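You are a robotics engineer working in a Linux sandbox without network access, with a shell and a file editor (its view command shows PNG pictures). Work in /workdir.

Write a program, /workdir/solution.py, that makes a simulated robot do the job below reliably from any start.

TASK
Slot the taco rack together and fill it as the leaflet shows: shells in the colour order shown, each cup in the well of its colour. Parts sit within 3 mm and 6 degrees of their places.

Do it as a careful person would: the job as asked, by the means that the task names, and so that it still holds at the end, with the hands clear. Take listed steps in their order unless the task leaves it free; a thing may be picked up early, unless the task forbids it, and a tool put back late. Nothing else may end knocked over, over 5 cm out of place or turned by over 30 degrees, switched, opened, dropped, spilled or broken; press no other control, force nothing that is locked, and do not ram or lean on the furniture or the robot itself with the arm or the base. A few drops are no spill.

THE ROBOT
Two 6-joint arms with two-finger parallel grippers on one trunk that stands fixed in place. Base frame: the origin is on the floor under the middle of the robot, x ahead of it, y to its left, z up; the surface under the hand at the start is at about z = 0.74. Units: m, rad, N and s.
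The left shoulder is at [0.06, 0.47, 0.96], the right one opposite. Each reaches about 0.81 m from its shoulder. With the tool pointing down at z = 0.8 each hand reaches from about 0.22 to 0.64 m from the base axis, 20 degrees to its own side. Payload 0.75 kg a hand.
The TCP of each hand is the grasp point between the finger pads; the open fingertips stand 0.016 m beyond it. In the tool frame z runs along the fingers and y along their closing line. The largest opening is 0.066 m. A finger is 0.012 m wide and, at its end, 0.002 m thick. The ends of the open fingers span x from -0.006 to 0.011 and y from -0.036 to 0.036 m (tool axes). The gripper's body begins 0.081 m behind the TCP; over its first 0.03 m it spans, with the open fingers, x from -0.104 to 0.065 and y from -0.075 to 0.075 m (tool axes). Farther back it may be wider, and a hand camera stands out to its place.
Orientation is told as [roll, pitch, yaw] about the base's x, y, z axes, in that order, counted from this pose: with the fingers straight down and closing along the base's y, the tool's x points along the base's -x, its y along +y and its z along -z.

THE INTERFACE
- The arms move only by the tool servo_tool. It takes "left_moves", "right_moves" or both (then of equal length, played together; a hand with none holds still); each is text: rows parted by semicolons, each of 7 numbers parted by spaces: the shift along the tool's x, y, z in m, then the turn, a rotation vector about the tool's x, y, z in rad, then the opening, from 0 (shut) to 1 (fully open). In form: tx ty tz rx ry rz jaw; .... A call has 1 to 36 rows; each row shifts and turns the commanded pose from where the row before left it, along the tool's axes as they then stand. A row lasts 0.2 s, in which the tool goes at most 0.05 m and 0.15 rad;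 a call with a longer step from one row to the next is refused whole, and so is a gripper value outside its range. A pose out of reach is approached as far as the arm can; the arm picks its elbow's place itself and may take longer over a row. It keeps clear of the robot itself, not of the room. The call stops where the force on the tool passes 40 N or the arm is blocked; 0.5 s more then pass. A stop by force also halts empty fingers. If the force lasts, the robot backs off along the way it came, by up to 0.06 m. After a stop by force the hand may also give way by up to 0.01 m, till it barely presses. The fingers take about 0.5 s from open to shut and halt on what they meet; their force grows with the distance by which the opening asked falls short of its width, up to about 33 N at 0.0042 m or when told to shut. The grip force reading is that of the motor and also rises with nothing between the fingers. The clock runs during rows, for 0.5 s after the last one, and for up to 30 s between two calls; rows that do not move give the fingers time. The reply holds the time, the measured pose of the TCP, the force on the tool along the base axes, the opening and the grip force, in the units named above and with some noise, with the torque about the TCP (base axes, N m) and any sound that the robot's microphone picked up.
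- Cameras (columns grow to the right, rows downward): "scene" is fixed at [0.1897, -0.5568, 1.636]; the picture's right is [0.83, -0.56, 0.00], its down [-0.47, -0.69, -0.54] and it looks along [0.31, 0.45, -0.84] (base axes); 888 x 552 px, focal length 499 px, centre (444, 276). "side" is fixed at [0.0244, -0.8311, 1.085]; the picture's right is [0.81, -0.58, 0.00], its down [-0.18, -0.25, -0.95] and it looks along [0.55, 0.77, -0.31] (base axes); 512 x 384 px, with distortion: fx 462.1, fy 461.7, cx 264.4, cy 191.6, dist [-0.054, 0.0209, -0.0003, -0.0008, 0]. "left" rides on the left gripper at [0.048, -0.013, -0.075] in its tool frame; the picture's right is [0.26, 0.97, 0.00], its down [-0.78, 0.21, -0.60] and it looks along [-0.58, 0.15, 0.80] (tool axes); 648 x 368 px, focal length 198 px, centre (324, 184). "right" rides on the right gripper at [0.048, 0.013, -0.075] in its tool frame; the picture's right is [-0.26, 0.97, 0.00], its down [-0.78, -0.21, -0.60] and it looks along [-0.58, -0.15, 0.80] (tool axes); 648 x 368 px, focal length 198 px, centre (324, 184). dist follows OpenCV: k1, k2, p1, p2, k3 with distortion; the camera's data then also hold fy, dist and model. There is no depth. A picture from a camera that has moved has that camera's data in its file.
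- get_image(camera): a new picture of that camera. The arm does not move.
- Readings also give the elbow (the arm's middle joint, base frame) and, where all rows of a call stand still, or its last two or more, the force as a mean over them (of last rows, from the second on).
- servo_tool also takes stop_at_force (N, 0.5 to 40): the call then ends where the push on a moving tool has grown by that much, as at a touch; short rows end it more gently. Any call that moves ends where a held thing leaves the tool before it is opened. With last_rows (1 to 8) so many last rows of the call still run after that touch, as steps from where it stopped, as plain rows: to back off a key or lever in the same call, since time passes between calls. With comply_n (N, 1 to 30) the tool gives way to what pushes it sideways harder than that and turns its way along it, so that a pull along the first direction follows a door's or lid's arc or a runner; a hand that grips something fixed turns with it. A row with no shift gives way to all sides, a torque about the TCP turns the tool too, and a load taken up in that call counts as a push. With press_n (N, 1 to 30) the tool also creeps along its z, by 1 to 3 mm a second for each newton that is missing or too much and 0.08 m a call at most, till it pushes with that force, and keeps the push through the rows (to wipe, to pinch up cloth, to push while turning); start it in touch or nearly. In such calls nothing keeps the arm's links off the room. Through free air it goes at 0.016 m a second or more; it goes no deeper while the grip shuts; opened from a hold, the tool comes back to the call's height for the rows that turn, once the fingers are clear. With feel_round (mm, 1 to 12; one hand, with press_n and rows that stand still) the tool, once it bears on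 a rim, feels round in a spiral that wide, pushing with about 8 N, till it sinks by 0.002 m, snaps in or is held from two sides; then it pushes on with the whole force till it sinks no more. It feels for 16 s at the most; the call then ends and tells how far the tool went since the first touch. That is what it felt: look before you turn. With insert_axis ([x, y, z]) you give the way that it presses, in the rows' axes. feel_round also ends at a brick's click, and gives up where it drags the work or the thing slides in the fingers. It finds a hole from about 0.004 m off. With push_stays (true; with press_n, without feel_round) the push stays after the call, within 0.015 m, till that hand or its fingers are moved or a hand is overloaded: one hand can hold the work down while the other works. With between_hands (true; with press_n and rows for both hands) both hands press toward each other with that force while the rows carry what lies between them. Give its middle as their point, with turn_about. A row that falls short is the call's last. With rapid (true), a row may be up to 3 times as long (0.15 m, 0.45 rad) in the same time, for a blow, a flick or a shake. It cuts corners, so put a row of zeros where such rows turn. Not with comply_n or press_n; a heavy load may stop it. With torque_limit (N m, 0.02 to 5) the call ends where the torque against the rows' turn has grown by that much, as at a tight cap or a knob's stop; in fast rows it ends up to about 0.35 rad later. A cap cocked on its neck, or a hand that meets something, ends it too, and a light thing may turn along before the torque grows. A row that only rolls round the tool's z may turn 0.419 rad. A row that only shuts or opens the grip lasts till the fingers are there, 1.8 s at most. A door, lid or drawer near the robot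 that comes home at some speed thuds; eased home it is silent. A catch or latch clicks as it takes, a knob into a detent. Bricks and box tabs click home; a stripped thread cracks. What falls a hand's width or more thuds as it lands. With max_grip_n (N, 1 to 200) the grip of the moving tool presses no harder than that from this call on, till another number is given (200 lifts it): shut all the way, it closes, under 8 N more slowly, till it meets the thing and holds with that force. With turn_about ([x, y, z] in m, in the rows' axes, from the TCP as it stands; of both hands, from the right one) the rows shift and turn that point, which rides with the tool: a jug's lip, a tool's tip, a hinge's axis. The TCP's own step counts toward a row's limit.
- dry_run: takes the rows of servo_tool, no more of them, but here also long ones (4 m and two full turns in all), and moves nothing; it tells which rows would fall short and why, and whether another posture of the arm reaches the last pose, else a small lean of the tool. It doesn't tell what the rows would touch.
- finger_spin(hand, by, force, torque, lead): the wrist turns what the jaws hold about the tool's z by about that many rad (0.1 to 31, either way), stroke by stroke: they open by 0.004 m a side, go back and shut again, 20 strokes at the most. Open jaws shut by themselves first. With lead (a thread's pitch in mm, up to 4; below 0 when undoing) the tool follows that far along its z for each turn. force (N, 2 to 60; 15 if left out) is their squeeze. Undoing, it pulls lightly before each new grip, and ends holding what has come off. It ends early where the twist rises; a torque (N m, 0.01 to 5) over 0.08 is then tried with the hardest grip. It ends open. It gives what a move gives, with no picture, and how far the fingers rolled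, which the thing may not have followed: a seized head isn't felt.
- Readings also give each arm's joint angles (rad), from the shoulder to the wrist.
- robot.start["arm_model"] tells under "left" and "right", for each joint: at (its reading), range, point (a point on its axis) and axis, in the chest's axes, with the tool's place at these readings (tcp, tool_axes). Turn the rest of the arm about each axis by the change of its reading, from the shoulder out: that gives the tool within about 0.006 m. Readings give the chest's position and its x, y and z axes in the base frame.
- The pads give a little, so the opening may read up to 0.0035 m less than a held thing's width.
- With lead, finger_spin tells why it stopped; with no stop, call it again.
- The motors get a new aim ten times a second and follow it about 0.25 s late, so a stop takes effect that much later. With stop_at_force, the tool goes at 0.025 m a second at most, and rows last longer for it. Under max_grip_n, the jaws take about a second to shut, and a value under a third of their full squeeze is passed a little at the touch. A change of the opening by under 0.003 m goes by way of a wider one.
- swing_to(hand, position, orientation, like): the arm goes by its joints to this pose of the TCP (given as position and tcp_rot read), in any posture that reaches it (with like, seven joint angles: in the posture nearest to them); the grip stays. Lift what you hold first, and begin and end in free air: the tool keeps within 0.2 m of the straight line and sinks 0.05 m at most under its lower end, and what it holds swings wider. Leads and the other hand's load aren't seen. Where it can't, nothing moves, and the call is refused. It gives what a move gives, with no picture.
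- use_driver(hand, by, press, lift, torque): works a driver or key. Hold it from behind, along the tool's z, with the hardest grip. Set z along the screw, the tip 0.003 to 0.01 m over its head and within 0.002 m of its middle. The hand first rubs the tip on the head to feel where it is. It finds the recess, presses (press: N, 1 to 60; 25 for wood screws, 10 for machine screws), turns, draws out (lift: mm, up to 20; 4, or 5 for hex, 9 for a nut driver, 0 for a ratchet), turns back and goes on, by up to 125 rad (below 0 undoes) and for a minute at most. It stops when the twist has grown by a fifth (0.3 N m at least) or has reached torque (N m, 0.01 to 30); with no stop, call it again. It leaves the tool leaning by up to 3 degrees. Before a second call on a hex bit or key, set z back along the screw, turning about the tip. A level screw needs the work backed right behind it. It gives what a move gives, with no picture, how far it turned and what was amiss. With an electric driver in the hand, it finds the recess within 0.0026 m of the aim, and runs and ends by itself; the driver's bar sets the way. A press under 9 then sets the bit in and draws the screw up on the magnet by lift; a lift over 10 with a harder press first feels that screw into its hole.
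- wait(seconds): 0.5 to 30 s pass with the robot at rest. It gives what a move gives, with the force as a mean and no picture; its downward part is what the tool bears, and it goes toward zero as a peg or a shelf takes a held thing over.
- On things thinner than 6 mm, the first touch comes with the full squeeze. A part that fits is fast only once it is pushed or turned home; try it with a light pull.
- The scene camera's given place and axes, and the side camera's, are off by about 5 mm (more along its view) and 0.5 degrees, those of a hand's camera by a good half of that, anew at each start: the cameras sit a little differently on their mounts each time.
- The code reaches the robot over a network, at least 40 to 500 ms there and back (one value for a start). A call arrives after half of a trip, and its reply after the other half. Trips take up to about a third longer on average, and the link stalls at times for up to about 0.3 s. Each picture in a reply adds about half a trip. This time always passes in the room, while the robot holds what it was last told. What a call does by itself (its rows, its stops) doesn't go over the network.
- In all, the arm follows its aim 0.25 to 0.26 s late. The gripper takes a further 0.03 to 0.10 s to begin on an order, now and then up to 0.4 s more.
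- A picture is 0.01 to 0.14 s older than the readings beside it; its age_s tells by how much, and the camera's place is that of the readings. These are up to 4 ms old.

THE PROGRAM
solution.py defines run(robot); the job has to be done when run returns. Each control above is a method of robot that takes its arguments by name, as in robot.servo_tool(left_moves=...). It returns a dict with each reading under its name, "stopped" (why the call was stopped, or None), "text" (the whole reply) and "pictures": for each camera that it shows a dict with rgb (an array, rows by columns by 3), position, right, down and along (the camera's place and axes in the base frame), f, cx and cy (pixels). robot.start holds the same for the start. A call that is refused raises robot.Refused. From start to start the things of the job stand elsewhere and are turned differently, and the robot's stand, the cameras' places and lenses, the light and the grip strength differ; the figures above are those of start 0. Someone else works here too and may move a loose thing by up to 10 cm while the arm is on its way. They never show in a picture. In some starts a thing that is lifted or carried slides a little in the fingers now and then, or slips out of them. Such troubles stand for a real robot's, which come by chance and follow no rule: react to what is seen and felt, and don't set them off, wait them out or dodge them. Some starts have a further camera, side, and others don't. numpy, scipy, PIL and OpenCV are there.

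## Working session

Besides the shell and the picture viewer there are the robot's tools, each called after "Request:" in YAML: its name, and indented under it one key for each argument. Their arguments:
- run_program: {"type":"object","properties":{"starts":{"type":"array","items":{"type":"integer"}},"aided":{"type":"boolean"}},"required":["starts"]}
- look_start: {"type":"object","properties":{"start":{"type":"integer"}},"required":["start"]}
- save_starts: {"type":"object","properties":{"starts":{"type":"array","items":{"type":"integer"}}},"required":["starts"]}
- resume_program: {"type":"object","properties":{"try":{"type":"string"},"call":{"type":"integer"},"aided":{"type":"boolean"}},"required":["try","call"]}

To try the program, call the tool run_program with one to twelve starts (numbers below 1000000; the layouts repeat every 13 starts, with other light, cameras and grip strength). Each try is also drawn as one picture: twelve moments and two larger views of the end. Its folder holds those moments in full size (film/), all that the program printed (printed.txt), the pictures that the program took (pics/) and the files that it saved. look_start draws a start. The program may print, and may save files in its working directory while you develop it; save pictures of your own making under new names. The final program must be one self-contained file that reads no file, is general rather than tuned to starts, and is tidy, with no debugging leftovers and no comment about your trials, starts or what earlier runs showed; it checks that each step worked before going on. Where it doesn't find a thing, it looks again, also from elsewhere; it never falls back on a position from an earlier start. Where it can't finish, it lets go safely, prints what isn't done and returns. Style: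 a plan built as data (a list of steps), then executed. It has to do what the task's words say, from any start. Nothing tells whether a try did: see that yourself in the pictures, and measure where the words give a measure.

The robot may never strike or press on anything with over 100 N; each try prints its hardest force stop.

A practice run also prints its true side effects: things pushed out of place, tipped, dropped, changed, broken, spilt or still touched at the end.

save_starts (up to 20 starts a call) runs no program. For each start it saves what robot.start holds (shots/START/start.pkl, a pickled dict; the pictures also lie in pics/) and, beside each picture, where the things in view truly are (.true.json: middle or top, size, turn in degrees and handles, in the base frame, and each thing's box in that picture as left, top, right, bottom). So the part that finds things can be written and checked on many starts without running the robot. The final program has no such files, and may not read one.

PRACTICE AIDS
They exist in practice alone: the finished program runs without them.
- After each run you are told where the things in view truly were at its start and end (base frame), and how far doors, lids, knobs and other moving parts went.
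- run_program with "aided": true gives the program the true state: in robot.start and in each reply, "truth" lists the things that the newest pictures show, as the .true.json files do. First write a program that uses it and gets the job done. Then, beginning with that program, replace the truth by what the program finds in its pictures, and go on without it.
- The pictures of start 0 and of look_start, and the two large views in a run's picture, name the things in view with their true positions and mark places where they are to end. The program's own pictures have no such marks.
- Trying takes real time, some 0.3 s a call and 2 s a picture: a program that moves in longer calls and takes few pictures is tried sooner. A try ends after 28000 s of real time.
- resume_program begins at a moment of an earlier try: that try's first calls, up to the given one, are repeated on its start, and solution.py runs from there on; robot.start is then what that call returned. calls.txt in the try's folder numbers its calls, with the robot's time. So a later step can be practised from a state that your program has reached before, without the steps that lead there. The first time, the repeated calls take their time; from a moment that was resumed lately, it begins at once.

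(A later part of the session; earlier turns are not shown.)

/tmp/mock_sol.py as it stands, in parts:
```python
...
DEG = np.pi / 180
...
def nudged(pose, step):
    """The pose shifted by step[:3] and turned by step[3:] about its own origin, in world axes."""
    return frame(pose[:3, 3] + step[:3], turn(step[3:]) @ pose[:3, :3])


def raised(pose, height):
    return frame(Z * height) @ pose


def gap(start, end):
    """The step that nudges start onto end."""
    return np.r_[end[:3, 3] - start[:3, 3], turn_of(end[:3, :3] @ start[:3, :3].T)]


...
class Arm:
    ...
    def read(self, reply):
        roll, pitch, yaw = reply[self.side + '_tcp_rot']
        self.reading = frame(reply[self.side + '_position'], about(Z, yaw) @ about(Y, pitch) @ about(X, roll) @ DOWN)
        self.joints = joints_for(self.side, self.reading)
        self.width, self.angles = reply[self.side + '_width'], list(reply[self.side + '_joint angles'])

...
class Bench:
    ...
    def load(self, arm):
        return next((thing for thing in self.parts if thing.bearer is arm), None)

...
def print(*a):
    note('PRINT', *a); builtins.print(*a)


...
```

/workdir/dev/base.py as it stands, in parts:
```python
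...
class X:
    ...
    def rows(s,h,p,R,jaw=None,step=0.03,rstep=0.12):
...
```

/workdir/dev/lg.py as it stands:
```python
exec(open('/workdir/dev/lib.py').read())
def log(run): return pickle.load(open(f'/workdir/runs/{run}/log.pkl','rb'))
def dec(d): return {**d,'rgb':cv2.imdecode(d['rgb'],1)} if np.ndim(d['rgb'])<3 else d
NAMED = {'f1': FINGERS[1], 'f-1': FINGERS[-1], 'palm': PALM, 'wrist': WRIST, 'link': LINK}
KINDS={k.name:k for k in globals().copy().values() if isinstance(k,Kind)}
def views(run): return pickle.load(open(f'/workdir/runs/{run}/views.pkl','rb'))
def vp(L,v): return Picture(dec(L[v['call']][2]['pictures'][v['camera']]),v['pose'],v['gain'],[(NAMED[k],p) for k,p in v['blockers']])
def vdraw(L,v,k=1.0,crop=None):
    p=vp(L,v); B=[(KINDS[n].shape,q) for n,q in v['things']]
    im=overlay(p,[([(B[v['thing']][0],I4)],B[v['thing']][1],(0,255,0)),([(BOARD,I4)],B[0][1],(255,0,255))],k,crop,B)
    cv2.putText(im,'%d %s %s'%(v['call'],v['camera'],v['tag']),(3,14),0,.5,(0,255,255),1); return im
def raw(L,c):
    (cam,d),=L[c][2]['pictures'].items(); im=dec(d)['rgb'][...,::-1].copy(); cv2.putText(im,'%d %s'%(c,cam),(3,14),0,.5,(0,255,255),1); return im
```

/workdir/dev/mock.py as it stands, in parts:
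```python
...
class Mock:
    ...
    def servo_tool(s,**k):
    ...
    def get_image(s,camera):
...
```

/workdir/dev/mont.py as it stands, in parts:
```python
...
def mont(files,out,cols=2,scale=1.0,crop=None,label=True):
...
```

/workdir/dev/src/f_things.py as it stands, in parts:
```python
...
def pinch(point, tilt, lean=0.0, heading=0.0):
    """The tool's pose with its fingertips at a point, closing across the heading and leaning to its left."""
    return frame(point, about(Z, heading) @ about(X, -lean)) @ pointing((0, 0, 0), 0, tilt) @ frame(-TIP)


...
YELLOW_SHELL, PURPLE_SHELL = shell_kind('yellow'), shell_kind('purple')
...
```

View /workdir/dev/v/a.png

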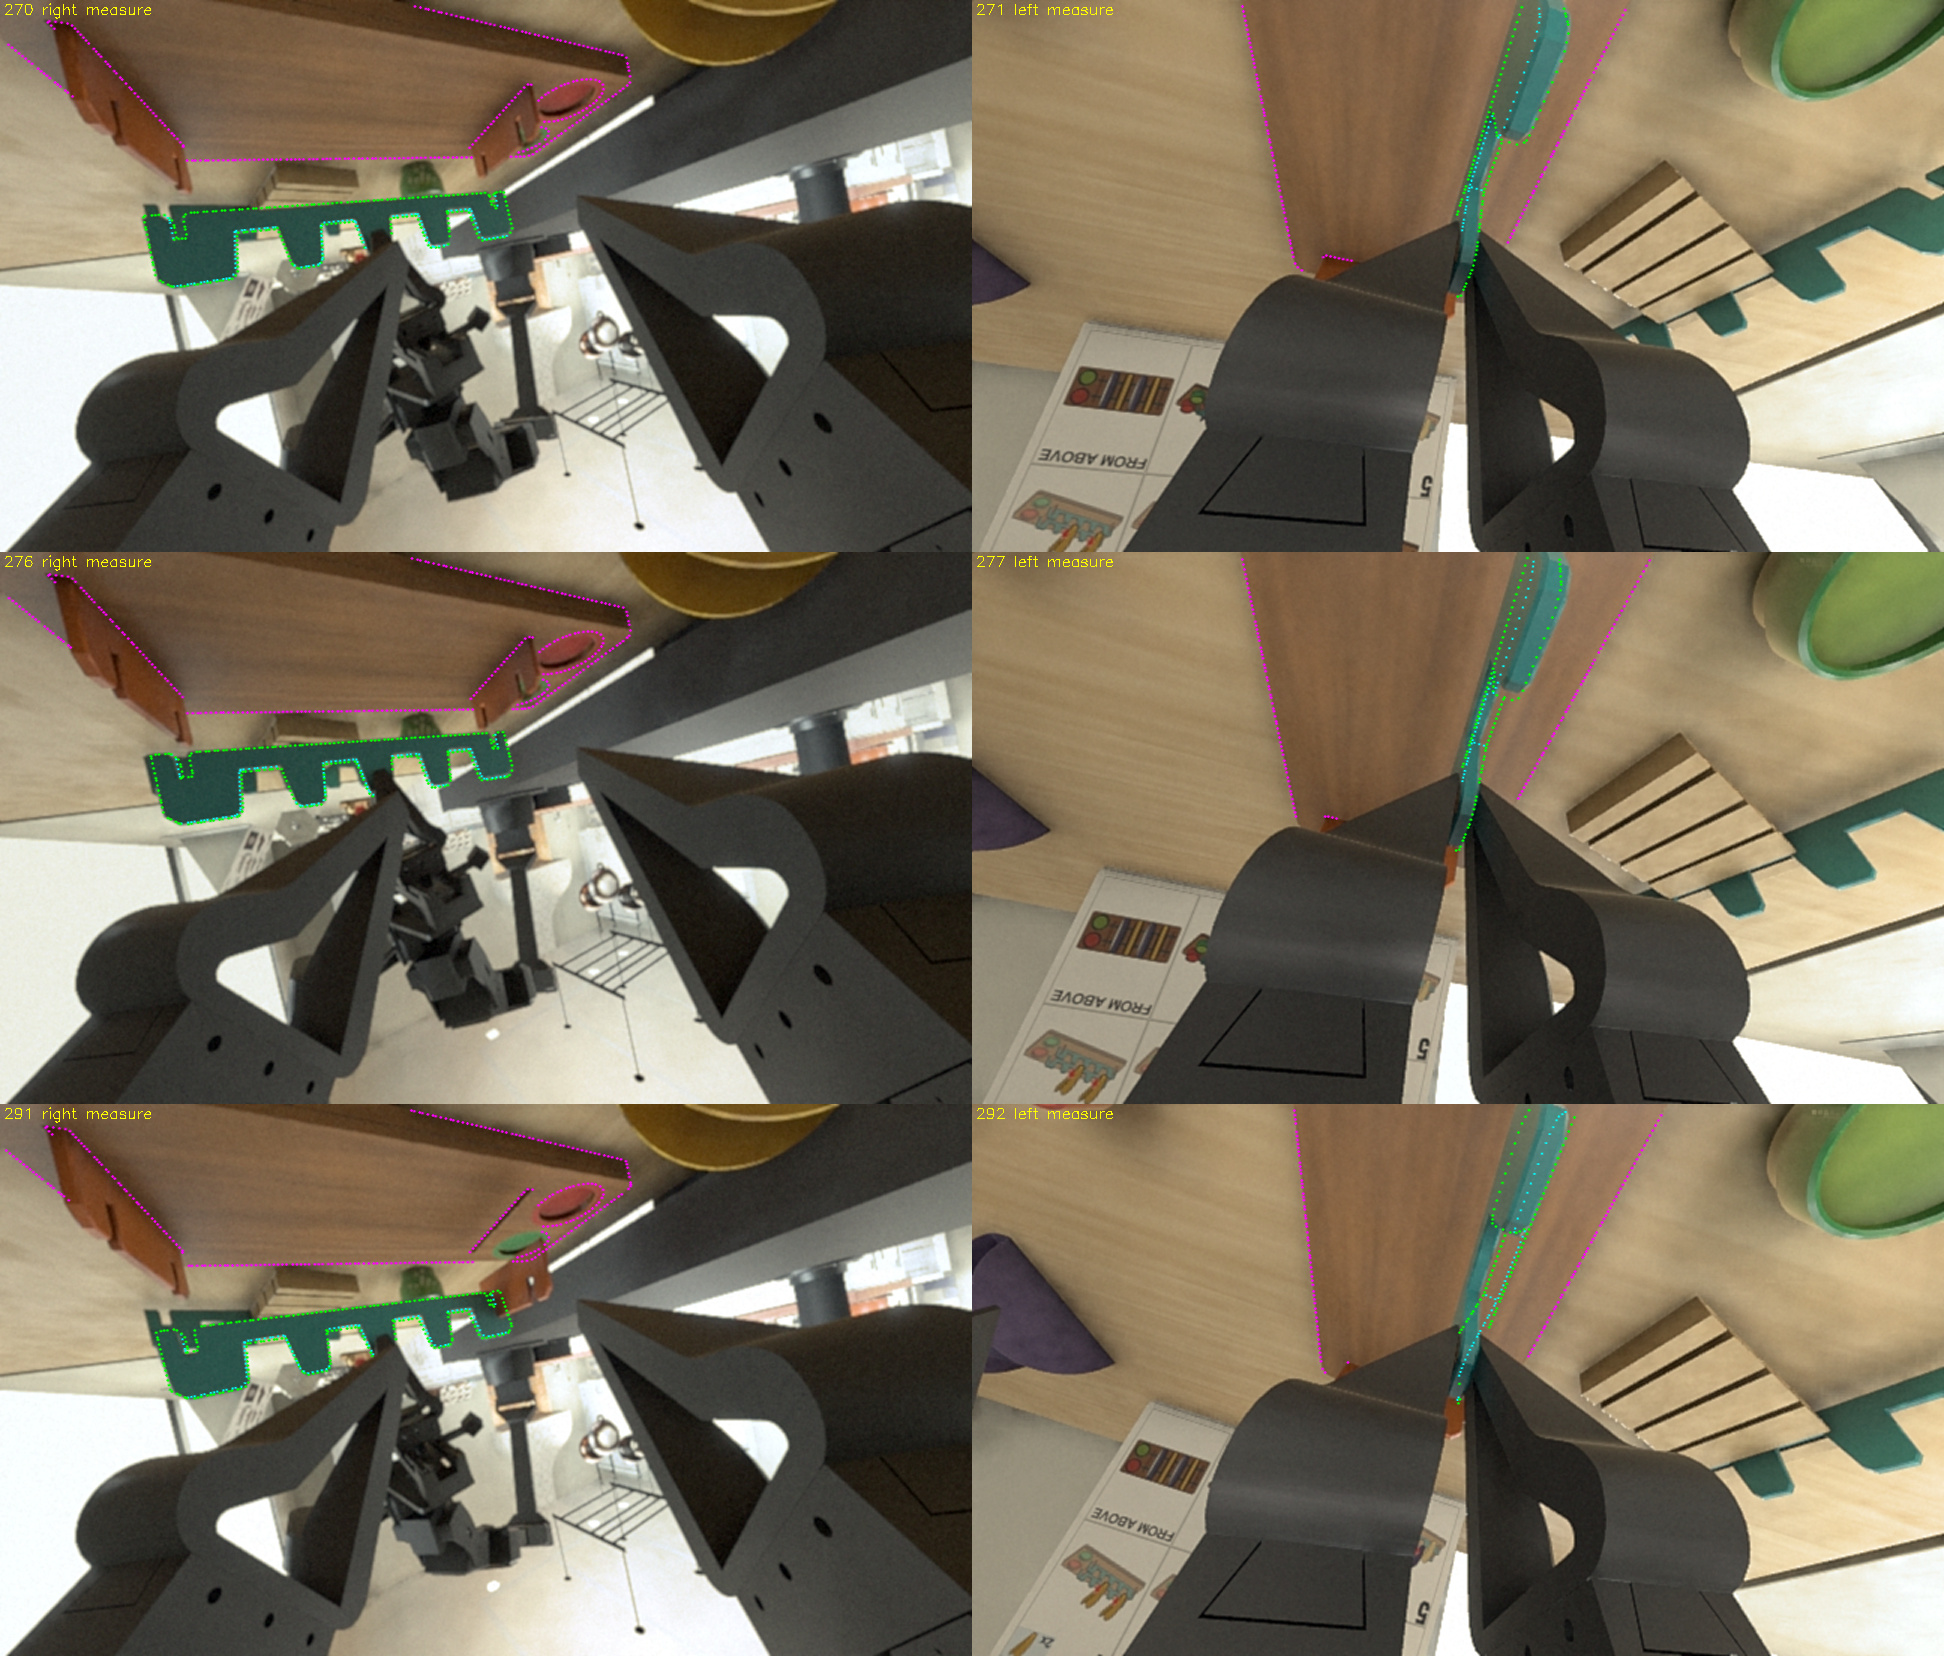

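```bash
cd /workdir && grep -n -B8 -A6 'SOUND' runs/009_start1/notes.txt | grep -v cand | cut -c1-200 | head -40; sed -n 1,3p runs/009_start1/calls.txt; ls runs/009_start1; export OMP_NUM_THREADS=1; cat > /tmp/a.py <<'E'
exec(open('/workdir/dev/lg.py').read())
for run in ('009_start1','009_start4'):
    L=log(run)
    for i,(n,k,r) in enumerate(L):
        if n=='servo_tool' and any(v.endswith(' 0.000000') for v in k.values()):
            print(run,i,k); print(r['text']); break
E
python /tmp/a.py; grep -v cand runs/009_start9/notes.txt | cut -c1-200 | head -70
```

```text
40-[52 186s] haul (33.1, array([33.5, -5.5]), -110, 'right', (0.038, np.float64(1.0)), 14, ['yellow shell', 'red cup'])
41-[52 186s] pick yellow shell right cost 0.00 grip 48 [ 29.4 -11.8]
42-[54 212s]   fit r yellow shell merit 0.75 sup 0.81 91 [-0.4  3.3 -0.2][-0.  -0.   0.5] T[ 2 -2 -1] y-1 t0
43-[56 215s]   fit r yellow shell merit 0.84 sup 0.96 99 [-0.2 -0.1 -0.1][-0.  -0.1  0.3] T[ 2 -2 -1] y-0 t0
44-[58 219s]   settle r 2 [-0.2  0.4  0.2][ 0.2 -0.   0. ] bias [0.9 0.6 2.1][ 0.3 -0.1  0.2]
45:[60 222s] SOUND heard: crash
46-[60 222s]   shut 0.00 [ 0.1 -1.4 -1. ][-0.2  0.1 -0.1]
47-[62 224s]   meas yellow shell 1 sup 0.00 d [0. 0. 0.][0. 0. 0.]  T[242  35  40] y9 t0 B T[0 2 0] y0 t0
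48-[62 224s] put down yellow shell [24.   5.5]
49-[64 230s] let go
50-[67 234s] pick red cup right cost 2.25 grip 3 [46.9  2.7]
51-[69 239s]   fit r red cup merit 0.57 sup 0.58 62 [-1.  -0.7 -0.1][-0.  -0.  -0.5] T[ 0 -1  0] y-0 t0
1 4.7 s servo_tool
2 5.5 s swing_to
3 9.4 s servo_tool
calls.txt
film
film.png
log.pkl
notes.txt
pics
printed.txt
solution.py
views.pkl
009_start1 60 {'right_moves': '0.000000 0.000000 0.000000 0.000000 0.000000 0.000000 0.000000;0.000000 0.000000 0.000000 0.000000 0.000000 0.000000 0.000000'}
clock: 222.0
left_position: [0.2413, 0.1699, 1.0394]
left_tcp_rot: [0.03, -0.028, -0.037]
left_force: [0.6, 0.4, -0.2]
left_mean force: [-0.27, 0.07, -0.14]
left_ft_torque: [0.0, -0.03, -0.04]
left_width: 0.0659
left_finger_force: 0.0
left_joint angles: [1.051, -0.021, 0.0, 1.665, -0.04, 1.508, 1.016]
left_elbow: [0.087, 0.424, 1.2609]
right_position: [0.308, -0.1109, 0.8002]
right_tcp_rot: [0.121, -0.239, 1.917]
right_force: [1.0, -0.6, 1.0]
right_mean force: [1.17, 0.27, 1.13]
right_ft_torque: [-0.07, 0.06, 0.04]
right_width: 0.0
right_finger_force: 26.6
right_joint angles: [0.845, 0.534, 0.0, 1.745, 0.347, 0.885, -1.311]
right_elbow: [0.195, -0.3179, 1.1881]
right joints allow a turn about the tool's z of: [4.363, -1.745]
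chest position: [0.0002, 0.0001, 0.96]
chest axes: [[1.0, 0.0, 0.0], [0.0, 1.0, 0.0], [0.0, 0.0, 1.0]]
heard: crash
009_start4 79 {'left_moves': '0.000000 0.000000 0.000000 0.000000 0.000000 0.000000 0.000000;0.000000 0.000000 0.000000 0.000000 0.000000 0.000000 0.000000'}
clock: 281.4
left_position: [0.318, -0.0557, 0.8002]
left_tcp_rot: [0.135, -0.218, -1.405]
left_force: [-2.4, 3.4, 1.9]
left_mean force: [-1.51, 2.51, 2.05]
left_ft_torque: [-0.21, 0.01, -0.05]
left_width: 0.0014
left_finger_force: 30.2
left_joint angles: [1.14, 0.84, 0.0, 1.15, -0.094, 0.908, -0.204]
left_elbow: [0.17, 0.2309, 1.1159]
right_position: [0.2231, -0.4179, 0.9985]
right_tcp_rot: [0.003, -0.018, 0.056]
right_force: [1.0, 0.9, 0.6]
right_mean force: [1.19, 0.74, 0.15]
right_ft_torque: [-0.02, 0.0, -0.03]
right_width: 0.0661
right_finger_force: 0.0
right_joint angles: [0.311, -0.634, 0.0, 2.335, -0.002, 1.422, 0.253]
right_elbow: [-0.063, -0.5101, 1.2371]
left joints allow a turn about the tool's z of: [2.793, -3.142]
chest position: [0.0001, 0.0001, 0.9601]
chest axes: [[1.0, 0.0, 0.0], [0.0, 1.0, 0.0], [0.0, 0.0, 1.0]]
[0 0s] STEP calibrate on the board
[18 79s] PRINT calibrate on the board: not found: red cup
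[35 117s] mount left 0.56 [-2.2  2.  -1.9][ 0.1 -0.2  0.1]
[37 124s]   fit l board merit 0.86 sup 1.00 195 [-10.   -6.7   5.4][-0.2 -2.8 -3.3] T[21 -4  5] y-3 t0
[39 127s]   fit l board merit 0.84 sup 0.93 214 [-4.2 -7.3  6.9][-0.8 -0.9 -0.9] T[ 14 -10   7] y-2 t0
[41 131s]   fit l board merit 0.83 sup 0.95 291 [ 7.1  2.3 11.3][-0.8 -1.8  1.1] T[ 7 -1 11] y-0 t0
[43 138s]   fit l board merit 0.81 sup 0.93 283 [ 1.  -2.5  4.6][-0.1 -0.3  0.1] T[ 10 -13   5] y-0 t0
[45 143s]   fit l board merit 0.82 sup 0.93 267 [ 0.3 -2.3  1.4][ 0.  -0.3 -0.2] T[ 12 -12   1] y-1 t0
[45 143s] offsets [ -2.2  -3.7  -2.9 -49.2  20.1  15.2] [ 0. -0.  0. -0. -0. -0.] [5.1 4.8 1.  1.  0.8]
[51 155s] mount right 0.77 [-1.7  0.1 -0.6][ 0.1 -0.   0.2]
[53 162s]   fit r board merit 0.78 sup 0.93 281 [22.7 11.9  9.6][ 2.  -1.7 -1.3] T[ 1 12  9] y-2 t0
[55 170s]   fit r board merit 0.65 sup 0.87 268 [0.8 5.8 3.3][ 0.1 -0.3  0. ] T[-5  2  3] y1 t0
[57 174s]   fit r board merit 0.63 sup 0.78 198 [ 0.3 -1.2 -1.8][-0.4 -0.5 -0.2] T[-1  3 -2] y1 t0
[59 180s]   fit r board merit 0.79 sup 0.91 361 [ 0.2 -0.1 -1.1][-0.2  0.1 -0.1] T[-2  2 -1] y1 t0
[61 185s]   fit r board merit 0.87 sup 0.99 456 [-0.4 -0.8 -0.5][-0.2  0.2 -0.1] T[-2  2 -1] y1 t0
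[61 185s] offsets [ 24.9  -5.5   0.1 -49.8  20.7  18.3] [ -5.3  -2.2   3.8  23.1 -17.  -75.2] [5.2 4.7 1.  1.2 1.2 1.2 1.  1.3 0.6 0.5]
[62 192s] PRINT calibrate on the board: the views of the board disagree
[67 198s] mount left 0.53 [-2.3  2.1 -2. ][ 0.1 -0.1  0.2]
[69 206s]   fit l board merit 0.86 sup 1.00 189 [ 5.4  1.  -1.8][ 0.3 -0.8  0.1] T[-3  8 -2] y1 t0
[71 209s]   fit l board merit 0.86 sup 1.00 222 [-4.7 -6.1  5.5][-0.6 -0.9 -0.7] T[ 6 -7  6] y-0 t0
[73 213s]   fit l board merit 0.84 sup 0.98 379 [2.3 0.4 6.7][-0.4 -0.7  0.4] T[ 3 -2  7] y0 t0
[75 217s]   fit l board merit 0.84 sup 0.98 253 [ 1.  -1.8  3.9][ 0.1 -0.2  0.1] T[ 6 -9  4] y0 t0
[77 221s]   fit l board merit 0.80 sup 0.89 248 [ 0.7 -1.4 -0.9][ 0.2  0.2 -0.2] T[ 9 -9 -1] y-0 t0
[77 221s] offsets [  1.3  -5.   -0.6 -51.   18.7  14.3] [ 0. -0. -0. -0.  0. -0.] [3.6 3.8 0.9 1.3 1.2]
[83 234s] mount right 0.78 [-1.6  0.1 -0.6][ 0.1 -0.   0.1]
[85 240s]   fit r board merit 0.78 sup 0.92 283 [21.2  9.9  9.8][ 2.1 -1.8 -1.5] T[ 1 12  9] y-2 t0
[87 248s]   fit r board merit 0.63 sup 0.87 274 [2.  6.9 5.2][ 0.3 -0.6  0.1] T[-6  3  5] y1 t0
[89 253s]   fit r board merit 0.64 sup 0.79 201 [ 0.3 -0.9 -1.7][-0.4 -0.5 -0.3] T[-2  3 -2] y1 t0
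[91 259s]   fit r board merit 0.82 sup 0.95 378 [-0.2  0.3 -0.5][-0.1  0.  -0.1] T[-3  2  0] y1 t0
[93 264s]   fit r board merit 0.87 sup 0.99 438 [-0.3 -0.6 -0.4][-0.1  0.  -0. ] T[-2  2  0] y1 t0
[93 264s] offsets [ 24.1  -8.5   4.5 -51.   17.7  17.4] [ -5.6  -3.5   6.   23.4 -17.6 -75.1] [3.6 3.5 1.  1.7 1.2 1.5 1.  1.2 0.4 0.3]
[94 271s] PRINT calibrate on the board: the views of the board disagree
[99 277s] mount left 0.53 [-2.4  2.1 -2. ][ 0.1 -0.   0.2]
[101 284s]   fit l board merit 0.86 sup 1.00 192 [ 4.5  0.8 -2.1][ 0.2 -0.7 -0.1] T[-3  6 -2] y1 t0
[103 288s]   fit l board merit 0.85 sup 0.99 223 [-5.6 -6.8  5.7][-0.5 -0.5 -0.8] T[ 7 -8  6] y-0 t0
[105 291s]   fit l board merit 0.84 sup 0.98 378 [2.4 0.2 7. ][-0.4 -0.7  0.4] T[ 4 -1  7] y0 t0
[107 296s]   fit l board merit 0.84 sup 0.97 249 [ 1.3 -1.2  2.8][ 0.1 -0.3  0.1] T[ 6 -8  3] y0 t0
[109 299s]   fit l board merit 0.79 sup 0.88 245 [ 1.8 -0.9 -0.8][ 0.2  0.1 -0. ] T[ 9 -8 -1] y-0 t0
[109 299s] offsets [  1.   -4.8  -1.3 -50.7  19.   15.5] [-0.  0. -0. -0. -0. -0.] [3.8 3.2 1.  1.1 1.3]
[115 312s] mount right 0.75 [-1.7  0.1 -0.6][ 0.1 -0.   0.2]
[117 319s]   fit r board merit 0.76 sup 0.91 279 [21.2 10.5  9.6][ 2.  -1.7 -1.4] T[ 1 12  9] y-2 t0
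[119 326s]   fit r board merit 0.65 sup 0.89 277 [1.6 6.  4. ][ 0.1 -0.5 -0. ] T[-5  3  4] y1 t0
[121 331s]   fit r board merit 0.64 sup 0.79 201 [-0.6 -1.  -1.7][-0.4 -0.4 -0.1] T[-2  2 -2] y1 t0
[123 337s]   fit r board merit 0.80 sup 0.92 364 [ 0.4 -0.1 -1.1][-0.2  0.1 -0.2] T[-2  2 -1] y1 t0
[125 341s]   fit r board merit 0.86 sup 0.98 439 [-0.2 -0.4 -0.3][-0.1  0.3 -0.1] T[-3  2  0] y1 t0
[125 341s] offsets [ 25.6  -8.7   4.6 -50.7  17.7  19.1] [ -4.7  -1.8   3.2  23.1 -17.1 -74.1] [3.8 3.  1.2 1.5 1.4 1.3 1.2 1.2 0.6 0.6]
[127 348s] STEP bring the board within reach
[138 401s] haul (33.7, array([38.5,  9.5]), -21, 'right', (0.04, np.float64(2.3269134805909024)), 14, ['red cup'])
[138 401s] pick red cup left cost 0.00 grip 1 [43.7 13. ]
[140 410s]   fit l red cup merit 0.65 sup 0.60 56 [-0.6 -0.3  0.3][-0.  -0.  -0.3] T[1 3 0] y-0 t0
[142 413s]   fit l red cup merit 0.68 sup 0.64 90 [-0.5 -0.2  0.9][-0. -0.  0.] T[1 2 1] y-0 t0
[145 419s]   settle l 3 [ 0.2 -0.3  0.4][-0.1 -0.  -0.2] bias [-0.  -1.9  0.4][-0.2  0.1 -0. ]
[147 423s]   shut 54.70 [-0.3  0.8 -0.1][ 0.2  0.2 -0. ]
[149 425s]   meas red cup 1 sup 0.52 d [-0.4 -0.1  1.1][-0.3 -0.2 -0. ]  T[-1  2  2] y-0 t1 B T[-3  2  0] y1 t0
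[149 425s] put down red cup [36.5 25.5]
[151 432s] let go
[156 441s]   fit r board merit 0.74 sup 0.90 286 [ 0.  -0.  -0.1][-0.1 -0.1 -0. ] T[-3  2  0] y1 t0
[158 443s]   fit r board merit 0.75 sup 0.95 274 [-0.1  0.1 -0.5][-0.2  0.  -0. ] T[-3  2  0] y1 t0
[160 448s]   settle r 2 [-1.  -0.3 -0.9][-0.2  0.  -0.2] bias [1.  1.4 1.9][ 0.1 -0.2 -0.1]
[162 451s]   shut 18.40 [0.8 2.6 3.4][-0.1 -0.1  0.3]
[164 453s]   fit r board merit 0.64 sup 0.85 236 [ 5.9  1.  -0.9][-0.2 -0.1 -2.1] T[-3  2 -1] y0 t0
[169 460s]   fit r board merit 0.82 sup 0.98 340 [ 1.2  0.4 -0.6][-0.1  0.1  0.2] T[-2  3 -1] y0 t0
[169 460s] haul (28.5, array([38.5,  7. ]), -25, 'right', (0.04, np.float64(2.3269134805909024)), 14, [])
[171 468s]   fit r board merit 0.73 sup 0.84 275 [-0.1 -0.  -0.6][-0.1 -0.1 -0.1] T[-2  3 -1] y0 t0
[173 470s]   fit r board merit 0.72 sup 0.92 267 [-0.2  0.2 -0.9][-0.2 -0.2 -0.1] T[-2  3 -1] y0 t0
[174 473s]   settle r 1 [-0.8  0.1 -1.4][-0.1  0.2 -0.2] bias [1.  1.4 1.9][ 0.1 -0.2 -0.1]
[176 476s]   shut 18.70 [0.6 3.5 4.4][-0.1 -0.5  0.3]
[178 477s]   fit r board merit 0.67 sup 0.81 227 [ 9.6  2.9 -0.7][-0.1 -0.1 -3.6] T[-2  2 -1] y0 t0
[183 483s]   fit r board merit 0.85 sup 0.98 338 [-0.4  0.5 -0.6][-0.2  0.1  0.1] T[-2  2 -1] y0 t0
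[183 483s] haul (25.6, array([38.5,  9.5]), -30, 'right', (0.04, np.float64(2.3269134805909024)), 14, [])
```

```bash
cd /workdir && cat > solution.py <<'E'
def run(robot):
    def jaw(w, n=3, **k):
        r = robot.servo_tool(right_moves=';'.join(['0 0 0 0 0 0 %.5f' % (w / 66.)] * n), **k)
        print('%.1f -> %.1f mm %.1f N %s' % (w, r['right_width'] * 1e3, r['right_finger_force'], [l for l in r['text'].split('\n') if 'heard' in l]))
        return r
    for w in (3.0, 2.0, 1.6, 1.2, 0.9, 0.6, 0.4, 0.2, 0.1):
        r = jaw(w, 5)
        if 'crash' in r['text']: return
        jaw(7)
    r = jaw(0, 5, max_grip_n=8)
E
```

```text
(no output)
```

Request:
resume_program:
  try: "009_start1"
  call: 59

```text
start 1: the program ran to its end; ended at 229 s after 5 calls; force stops 0; side effects: taco shell2 broken; picture: runs/010_start1/film.png
truly, at the start (base frame, m): taco board middle [0.622, -0.109, 0.749], turned -90.0 degrees; cross foot middle [0.571, 0.163, 0.767], turned -95.0 degrees; notched rail middle [0.577, 0.233, 0.768], turned -5.0 degrees; cross foot middle [0.568, 0.128, 0.767], turned -95.0 degrees; notched rail middle [0.574, 0.198, 0.768], turned -5.0 degrees; taco shell middle [0.678, -0.427, 0.771], turned 87.0 degrees; taco shell middle [0.433, -0.491, 0.771], turned -112.0 degrees; taco shell middle [0.292, -0.117, 0.771], turned -160.0 degrees; taco shell middle [0.41, -0.331, 0.771], turned -169.0 degrees; guacamole cup middle [0.572, -0.34, 0.76], turned -62.0 degrees; salsa cup middle [0.467, 0.027, 0.76], turned -112.0 degrees; slotted holder middle [0.572, 0.181, 0.751], turned -95.0 degrees
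truly, at the end (base frame, m): taco board middle [0.622, -0.109, 0.749], turned -90.0 degrees; cross foot middle [0.571, 0.163, 0.767], turned -95.0 degrees; notched rail middle [0.577, 0.233, 0.768], turned -5.0 degrees; cross foot middle [0.568, 0.128, 0.767], turned -95.0 degrees; notched rail middle [0.574, 0.198, 0.768], turned -5.0 degrees; taco shell middle [0.678, -0.427, 0.771], turned 87.0 degrees; taco shell middle [0.433, -0.491, 0.771], turned -112.0 degrees; taco shell middle [-0.5, 10.45, -59.969], turned -160.0 degrees; taco shell middle [0.41, -0.331, 0.771], turned -169.0 degrees; guacamole cup middle [0.572, -0.34, 0.76], turned -62.0 degrees; salsa cup middle [0.467, 0.027, 0.76], turned -112.0 degrees; slotted holder middle [0.572, 0.181, 0.751], turned -95.0 degrees
3.0 -> 3.7 mm 0.1 N []
7.0 -> 7.4 mm 0.1 N []
2.0 -> 3.0 mm 0.0 N []
7.0 -> 7.8 mm 0.1 N []
1.6 -> 1.9 mm 0.0 N ['heard: crash']
```

```bash
cd /workdir && cat > /tmp/x.py <<'E'

def run(robot):
    def send(rows, **k):
        r = robot.servo_tool(right_moves=';'.join(' '.join('%.5f' % v for v in row) for row in rows), **k)
        print('%.1f mm %.1f N %s' % (r['right_width'] * 1e3, r['right_finger_force'], [l for l in r['text'].split('\n') if 'heard' in l]), k)
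        return r
    def move(a, b, jaw, n=6):
        step = gap(a, b); rows = []; last = a
        for _ in range(n):
            rows.append([*(step.reshape(2, 3) @ last[:3, :3]).ravel() / n, jaw]); last = nudged(last, step / n)
        return rows
    now = YELLOW_SHELL.grips.tool[48]
    up = raised(now, 0.03)
    new = pinch((0, 0, 0.040), 15 * DEG)
    send(move(now, up, 0.3) + move(up, raised(new, 0.04), 0.8) + move(raised(new, 0.04), new, 0.8))
    robot.get_image(camera='right')
    for f in (3, 5, 7, 9, 11, 13, 16, 19, 22, 25, 28, 31, 40):
        r = send([[0] * 7] * 4, max_grip_n=f)
        if 'crash' in r['text']: break
        if f == 5: robot.get_image(camera='right'); robot.get_image(camera='scene')
E
cat dev/src/[a-f]*.py /tmp/x.py > solution.py
```

```text
(no output)
```

Request:
resume_program:
  try: "009_start1"
  call: 59

```text
start 1: the program ran to its end; ended at 231 s after 7 calls; force stops 0; side effects: taco shell2 broken; picture: runs/011_start1/film.png
truly, at the start (base frame, m): taco board middle [0.622, -0.109, 0.749], turned -90.0 degrees; cross foot middle [0.571, 0.163, 0.767], turned -95.0 degrees; notched rail middle [0.577, 0.233, 0.768], turned -5.0 degrees; cross foot middle [0.568, 0.128, 0.767], turned -95.0 degrees; notched rail middle [0.574, 0.198, 0.768], turned -5.0 degrees; taco shell middle [0.678, -0.427, 0.771], turned 87.0 degrees; taco shell middle [0.433, -0.491, 0.771], turned -112.0 degrees; taco shell middle [0.292, -0.117, 0.771], turned -160.0 degrees; taco shell middle [0.41, -0.331, 0.771], turned -169.0 degrees; guacamole cup middle [0.572, -0.34, 0.76], turned -62.0 degrees; salsa cup middle [0.467, 0.027, 0.76], turned -112.0 degrees; slotted holder middle [0.572, 0.181, 0.751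], turned -95.0 degrees
truly, at the end (base frame, m): taco board middle [0.622, -0.109, 0.749], turned -90.0 degrees; cross foot middle [0.571, 0.163, 0.767], turned -95.0 degrees; notched rail middle [0.577, 0.233, 0.768], turned -5.0 degrees; cross foot middle [0.568, 0.128, 0.767], turned -95.0 degrees; notched rail middle [0.574, 0.198, 0.768], turned -5.0 degrees; taco shell middle [0.678, -0.427, 0.771], turned 87.0 degrees; taco shell middle [0.433, -0.491, 0.771], turned -112.0 degrees; taco shell middle [-0.5, 10.45, -59.969], turned -160.0 degrees; taco shell middle [0.41, -0.331, 0.771], turned -169.0 degrees; guacamole cup middle [0.572, -0.34, 0.76], turned -62.0 degrees; salsa cup middle [0.467, 0.027, 0.76], turned -112.0 degrees; slotted holder middle [0.572, 0.181, 0.751], turned -95.0 degrees
52.9 mm 0.1 N [] {}
31.8 mm 3.4 N [] {'max_grip_n': 3}
31.8 mm 2.8 N [] {'max_grip_n': 5}
24.8 mm 0.1 N ['heard: crash'] {'max_grip_n': 7}
```

```bash
cd /workdir && export OMP_NUM_THREADS=1 OPENBLAS_NUM_THREADS=1 && ls runs/011_start1/pics runs/011_start1/film && cat > /tmp/a.py <<'E'
exec(open('/workdir/dev/lg.py').read())
L=log('009_start1'); L4=log('009_start4')
f=sorted(glob.glob('/workdir/runs/011_start1/pics/*right.png'))
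ims=[raw(L,56),raw(L4,75),raw(L4,81)]+[cv2.imread(x) for x in f[-2:]]
mont(ims,'/workdir/dev/v/a.png',2,1.3)
E
python /tmp/a.py
```

```text
runs/011_start1/film:
00_219s.png
01_219s.png
02_219s.png
03_230s.png
04_230s.png
05_230s.png
06_230s.png
07_230s.png
08_230s.png
09_231s.png
10_231s.png
11_231s.png

runs/011_start1/pics:
079_right.json
079_right.png
082_right.json
082_right.png
083_scene.json
083_scene.png
```

View /workdir/dev/v/a.png

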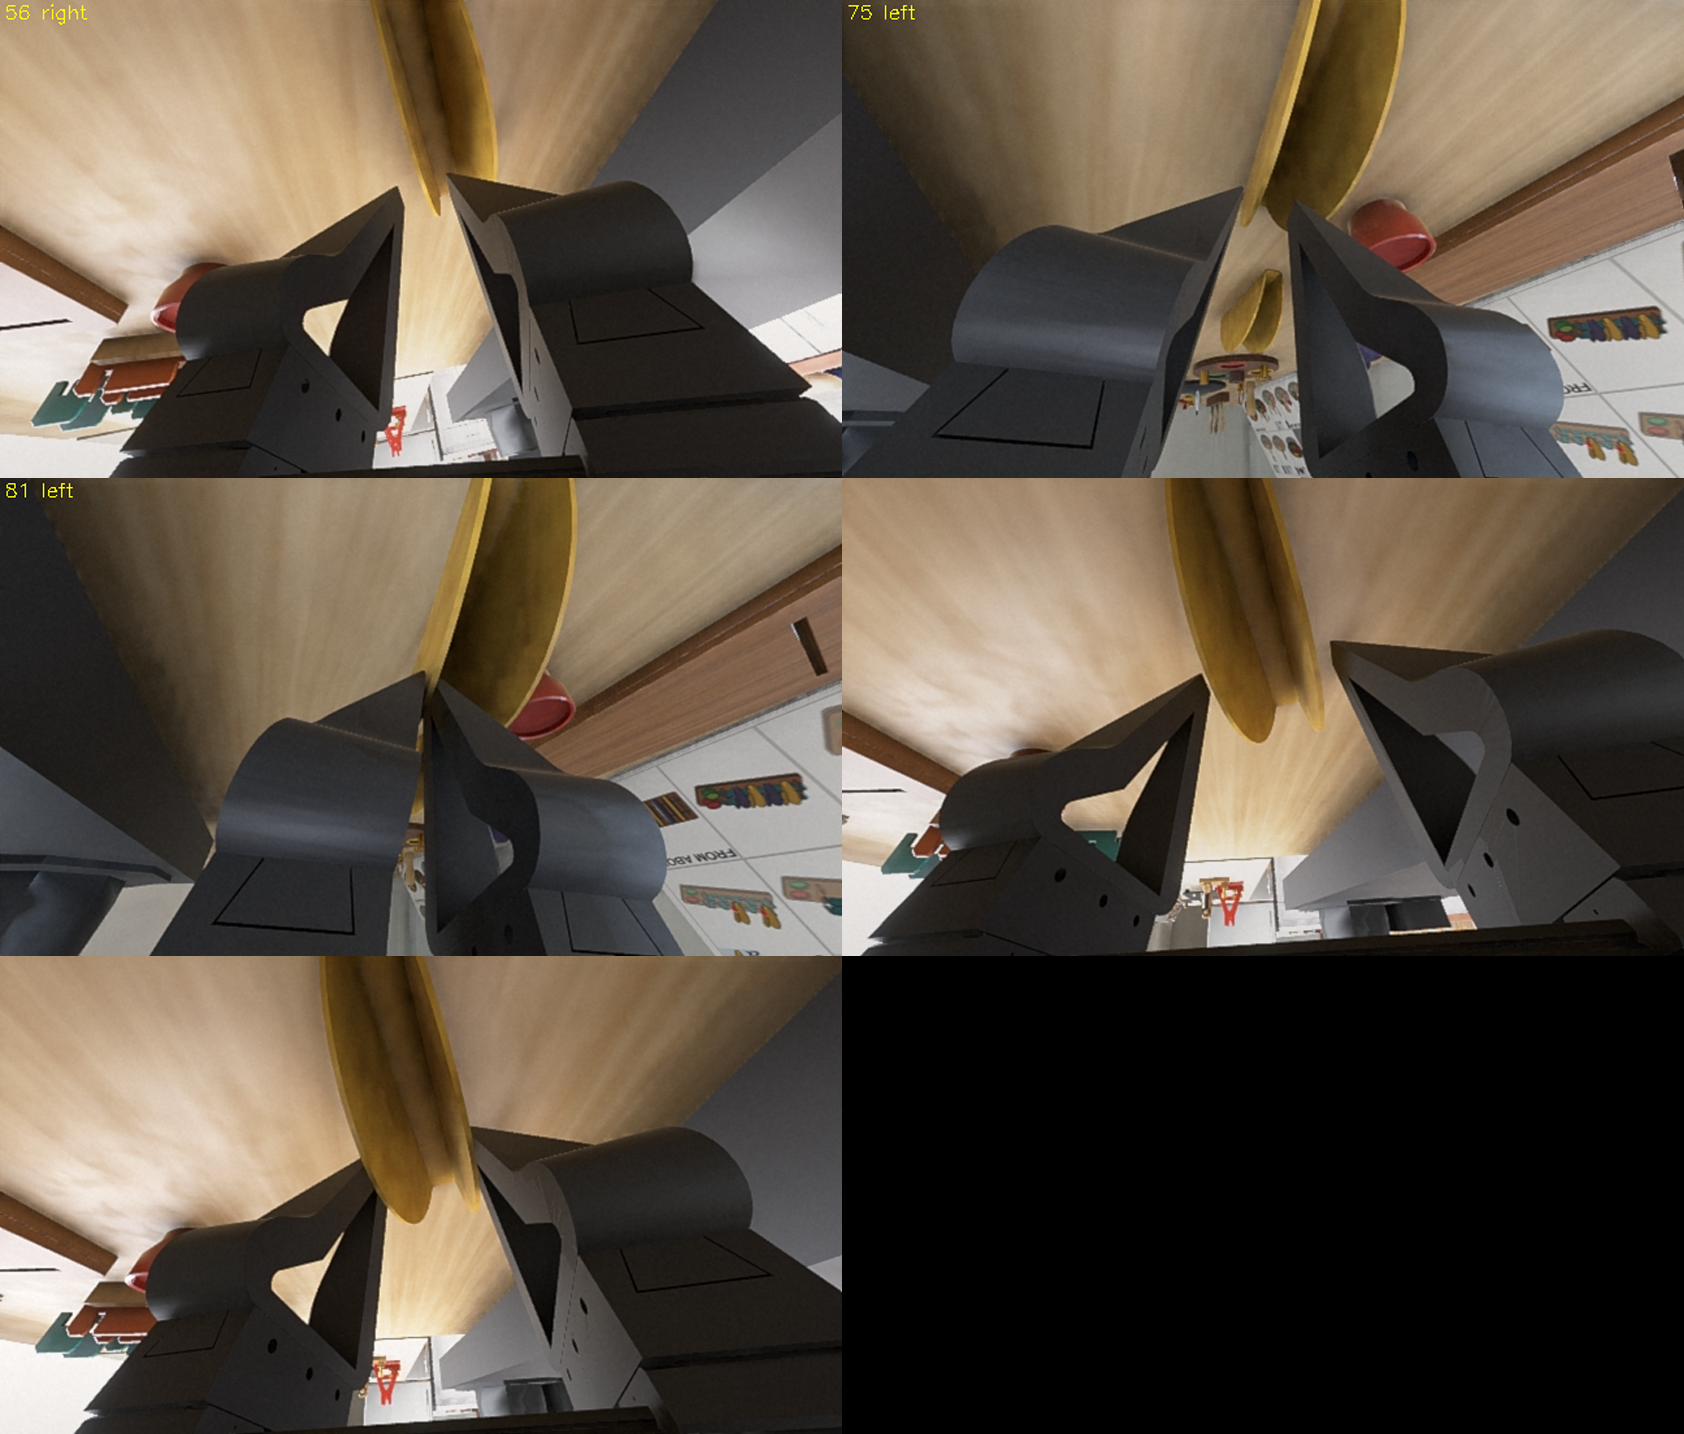

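```bash
cd /workdir && cat > /tmp/x.py <<'E'

def run(robot):
    def send(rows, say=True, **k):
        r = robot.servo_tool(right_moves=';'.join(' '.join('%.5f' % v for v in row) for row in rows), **k)
        if say or 'crash' in r['text']: print('%.1f mm %.1f N %s' % (r['right_width'] * 1e3, r['right_finger_force'], [l for l in r['text'].split('\n') if 'heard' in l]), k)
        return r
    def move(a, b, jaw, n=6):
        step = gap(a, b); rows = []; last = a
        for _ in range(n):
            rows.append([*(step.reshape(2, 3) @ last[:3, :3]).ravel() / n, jaw]); last = nudged(last, step / n)
        return rows
    now = YELLOW_SHELL.grips.tool[48]
    up = raised(now, 0.03)
    new = pinch((0, 0, 0.040), 15 * DEG)
    send(move(now, up, 0.3) + move(up, raised(new, 0.04), 0.8) + move(raised(new, 0.04), new, 0.8))
    for f in (2, 3, 4, 5, 6, 7, 8, 10, 12, 14, 17, 20, 25, 30):
        r = send([[0] * 7] * 4, max_grip_n=f)
        if 'crash' in r['text']: break
        send([[0] * 6 + [0.65]] * 2, False)
E
cat dev/src/[a-f]*.py /tmp/x.py > solution.py
```

```text
(no output)
```

Request:
resume_program:
  try: "009_start1"
  call: 59

```text
start 1: the program ran to its end; ended at 231 s after 4 calls; force stops 0; side effects: taco shell2 broken; picture: runs/012_start1/film.png
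truly, at the start (base frame, m): taco board middle [0.622, -0.109, 0.749], turned -90.0 degrees; cross foot middle [0.571, 0.163, 0.767], turned -95.0 degrees; notched rail middle [0.577, 0.233, 0.768], turned -5.0 degrees; cross foot middle [0.568, 0.128, 0.767], turned -95.0 degrees; notched rail middle [0.574, 0.198, 0.768], turned -5.0 degrees; taco shell middle [0.678, -0.427, 0.771], turned 87.0 degrees; taco shell middle [0.433, -0.491, 0.771], turned -112.0 degrees; taco shell middle [0.292, -0.117, 0.771], turned -160.0 degrees; taco shell middle [0.41, -0.331, 0.771], turned -169.0 degrees; guacamole cup middle [0.572, -0.34, 0.76], turned -62.0 degrees; salsa cup middle [0.467, 0.027, 0.76], turned -112.0 degrees; slotted holder middle [0.572, 0.181, 0.751], turned -95.0 degrees
truly, at the end (base frame, m): taco board middle [0.622, -0.109, 0.749], turned -90.0 degrees; cross foot middle [0.571, 0.163, 0.767], turned -95.0 degrees; notched rail middle [0.577, 0.233, 0.768], turned -5.0 degrees; cross foot middle [0.568, 0.128, 0.767], turned -95.0 degrees; notched rail middle [0.574, 0.198, 0.768], turned -5.0 degrees; taco shell middle [0.678, -0.427, 0.771], turned 87.0 degrees; taco shell middle [0.433, -0.491, 0.771], turned -112.0 degrees; taco shell middle [-0.5, 10.45, -59.969], turned -160.0 degrees; taco shell middle [0.41, -0.331, 0.771], turned -169.0 degrees; guacamole cup middle [0.572, -0.34, 0.76], turned -62.0 degrees; salsa cup middle [0.467, 0.027, 0.76], turned -112.0 degrees; slotted holder middle [0.572, 0.181, 0.751], turned -95.0 degrees
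52.9 mm 0.1 N [] {}
31.8 mm 3.7 N [] {'max_grip_n': 2}
18.9 mm 0.1 N ['heard: crash'] {'max_grip_n': 3}
```

```bash
cd /workdir && cat > /tmp/x.py <<'E'

def run(robot):
    def send(rows, say=True, **k):
        r = robot.servo_tool(right_moves=';'.join(' '.join('%.5f' % v for v in row) for row in rows), **k)
        if say or 'crash' in r['text']: print('%.1f: %.1f mm %.1f N %s' % (rows[-1][6] * 66, r['right_width'] * 1e3, r['right_finger_force'], [l for l in r['text'].split('\n') if 'heard' in l]), k)
        return r
    def move(a, b, jaw, n=6):
        step = gap(a, b); rows = []; last = a
        for _ in range(n):
            rows.append([*(step.reshape(2, 3) @ last[:3, :3]).ravel() / n, jaw]); last = nudged(last, step / n)
        return rows
    now = YELLOW_SHELL.grips.tool[48]
    up = raised(now, 0.03)
    new = pinch((0, 0, 0.040), 15 * DEG)
    send(move(now, up, 0.3) + move(up, raised(new, 0.04), 0.8) + move(raised(new, 0.04), new, 0.8))
    for w in np.arange(32, 26, -0.4):
        r = send([[0] * 6 + [v / 66] for v in np.linspace(38, w, 20)] + [[0] * 6 + [w / 66]] * 3)
        if 'crash' in r['text']: break
        send([[0] * 6 + [38 / 66]] * 2, False)
E
cat dev/src/[a-f]*.py /tmp/x.py > solution.py
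```

```text
(no output)
```

Request:
resume_program:
  try: "009_start1"
  call: 59

```text
start 1: the program ran to its end; ended at 238 s after 4 calls; force stops 0; side effects: taco shell2 broken; picture: runs/013_start1/film.png
truly, at the start (base frame, m): taco board middle [0.622, -0.109, 0.749], turned -90.0 degrees; cross foot middle [0.571, 0.163, 0.767], turned -95.0 degrees; notched rail middle [0.577, 0.233, 0.768], turned -5.0 degrees; cross foot middle [0.568, 0.128, 0.767], turned -95.0 degrees; notched rail middle [0.574, 0.198, 0.768], turned -5.0 degrees; taco shell middle [0.678, -0.427, 0.771], turned 87.0 degrees; taco shell middle [0.433, -0.491, 0.771], turned -112.0 degrees; taco shell middle [0.292, -0.117, 0.771], turned -160.0 degrees; taco shell middle [0.41, -0.331, 0.771], turned -169.0 degrees; guacamole cup middle [0.572, -0.34, 0.76], turned -62.0 degrees; salsa cup middle [0.467, 0.027, 0.76], turned -112.0 degrees; slotted holder middle [0.572, 0.181, 0.751], turned -95.0 degrees
truly, at the end (base frame, m): taco board middle [0.622, -0.109, 0.749], turned -90.0 degrees; cross foot middle [0.571, 0.163, 0.767], turned -95.0 degrees; notched rail middle [0.577, 0.233, 0.768], turned -5.0 degrees; cross foot middle [0.568, 0.128, 0.767], turned -95.0 degrees; notched rail middle [0.574, 0.198, 0.768], turned -5.0 degrees; taco shell middle [0.678, -0.427, 0.771], turned 87.0 degrees; taco shell middle [0.433, -0.491, 0.771], turned -112.0 degrees; taco shell middle [-0.501, 10.45, -59.969], turned -160.0 degrees; taco shell middle [0.41, -0.331, 0.771], turned -169.0 degrees; guacamole cup middle [0.572, -0.34, 0.76], turned -62.0 degrees; salsa cup middle [0.467, 0.027, 0.76], turned -112.0 degrees; slotted holder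 middle [0.572, 0.181, 0.751], turned -95.0 degrees
52.8: 52.9 mm 0.1 N [] {}
32.0: 32.9 mm 0.0 N [] {}
31.6: 32.2 mm 0.1 N ['heard: crash'] {}
```

```bash
cd /workdir && python - <<'E'
import json,glob
d=json.load(open(sorted(glob.glob('shots/1/pics/*scene.true.json'))[0]))
for k,v in d.items():
    if isinstance(v,list):
        for t in v:
            if 'shell' in t['name']: print(t); break
    else: print(k,v)
E
cat > /tmp/x.py <<'E'

def run(robot):
    def send(rows, say=True, **k):
        r = robot.servo_tool(left_moves=';'.join(' '.join('%.5f' % v for v in row) for row in rows), **k)
        if say or 'crash' in r['text']: print('%.1f: %.1f mm %.1f N %s' % (rows[-1][6] * 66, r['left_width'] * 1e3, r['left_finger_force'], [l for l in r['text'].split('\n') if 'heard' in l]), k)
        return r
    def move(a, b, jaw, n=6):
        step = gap(a, b); rows = []; last = a
        for _ in range(n):
            rows.append([*(step.reshape(2, 3) @ last[:3, :3]).ravel() / n, jaw]); last = nudged(last, step / n)
        return rows
    now = YELLOW_SHELL.grips.tool[48]
    for i in range(4):
        r = send([[0] * 7] * 4)
        if 'crash' in r['text']: return
        send([[0] * 6 + [.3]] * 2, False)
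    up = raised(now, 0.03)
    new = pinch((0, 0, 0.040), 15 * DEG)
    send(move(now, up, 0.3) + move(up, raised(new, 0.04), 0.8) + move(raised(new, 0.04), new, 0.8))
    for w in np.arange(33, 26, -0.4):
        r = send([[0] * 6 + [v / 66] for v in np.linspace(38, w, 20)] + [[0] * 6 + [w / 66]] * 3)
        if 'crash' in r['text']: break
        send([[0] * 6 + [38 / 66]] * 2, False)
E
cat dev/src/[a-f]*.py /tmp/x.py > solution.py
```

```text
time_s 0.0
{'name': 'taco shell', 'centre': [0.678, -0.427, 0.771], 'size': [0.036, 0.136, 0.061], 'yaw': 87.0, 'tilt': 0, 'foot_top_z': [0.74, 0.801], 'box': [376, 171, 437, 207]}
```

Request:
resume_program:
  try: "009_start4"
  call: 78

```text
start 4: the program ran to its end; ended at 286 s after 3 calls; force stops 0; side effects: taco shell2 broken; bit~0/0 is still touched; picture: runs/014_start4/film.png
truly, at the start (base frame, m): taco board middle [0.594, -0.055, 0.749], turned 85.0 degrees; cross foot middle [0.457, 0.241, 0.767], turned -110.0 degrees; notched rail middle [0.481, 0.307, 0.768], turned -20.0 degrees; cross foot middle [0.446, 0.208, 0.767], turned -110.0 degrees; notched rail middle [0.469, 0.274, 0.768], turned -20.0 degrees; taco shell middle [0.401, -0.274, 0.771], turned -179.0 degrees; taco shell middle [0.645, -0.378, 0.771], turned -108.0 degrees; taco shell middle [0.328, -0.058, 0.771], turned -169.0 degrees; taco shell middle [0.599, -0.285, 0.771], turned -86.0 degrees; guacamole cup middle [0.442, 0.106, 0.76], turned 164.0 degrees; salsa cup middle [0.439, -0.103, 0.76], turned -33.0 degrees; slotted holder middle [0.463, 0.258, 0.751], turned -110.0 degrees
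truly, at the end (base frame, m): taco board middle [0.594, -0.055, 0.749], turned 85.0 degrees; cross foot middle [0.457, 0.241, 0.767], turned -110.0 degrees; notched rail middle [0.481, 0.307, 0.768], turned -20.0 degrees; cross foot middle [0.446, 0.208, 0.767], turned -110.0 degrees; notched rail middle [0.469, 0.274, 0.768], turned -20.0 degrees; taco shell middle [0.401, -0.274, 0.771], turned -179.0 degrees; taco shell middle [0.645, -0.378, 0.771], turned -108.0 degrees; taco shell middle [-0.5, 10.5, -59.969], turned -169.0 degrees; taco shell middle [0.599, -0.285, 0.771], turned -86.0 degrees; guacamole cup middle [0.442, 0.106, 0.76], turned 164.0 degrees; salsa cup middle [0.439, -0.103, 0.76], turned -33.0 degrees; slotted holder middle [0.463, 0.258, 0.751], turned -110.0 degrees; turntable middle [0.525, -0.615, 0.759], turned -90.0 degrees
0.0: 1.4 mm 29.9 N [] {}
0.0: 4.9 mm 29.9 N ['heard: crash'] {}
```

```bash
cd /workdir && cat > /tmp/x.py <<'E'

def run(robot):
    def send(rows, say=True, **k):
        t = send.t
        r = robot.servo_tool(left_moves=';'.join(' '.join('%.5f' % v for v in row) for row in rows), **k)
        send.t = r['clock']
        if say or 'crash' in r['text']: print('%.1fs %.1f mm %.1f N %s' % (send.t - t, r['left_width'] * 1e3, r['left_finger_force'], [l for l in r['text'].split('\n') if 'heard' in l] or ''), *k.values(), end='; ')
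        return r
    send.t = robot.start['clock']
    for f in [2] * 5 + [4] * 5 + [7] * 5 + [12] * 5 + [20] * 5:
        r = send([[0] * 7] * 4, max_grip_n=f)
        if 'crash' in r['text']: return
        r = send([[0] * 6 + [.2]] * 2, False)
        if 'crash' in r['text']: return print('on opening')
E
cat /tmp/x.py > solution.py
```

```text
(no output)
```

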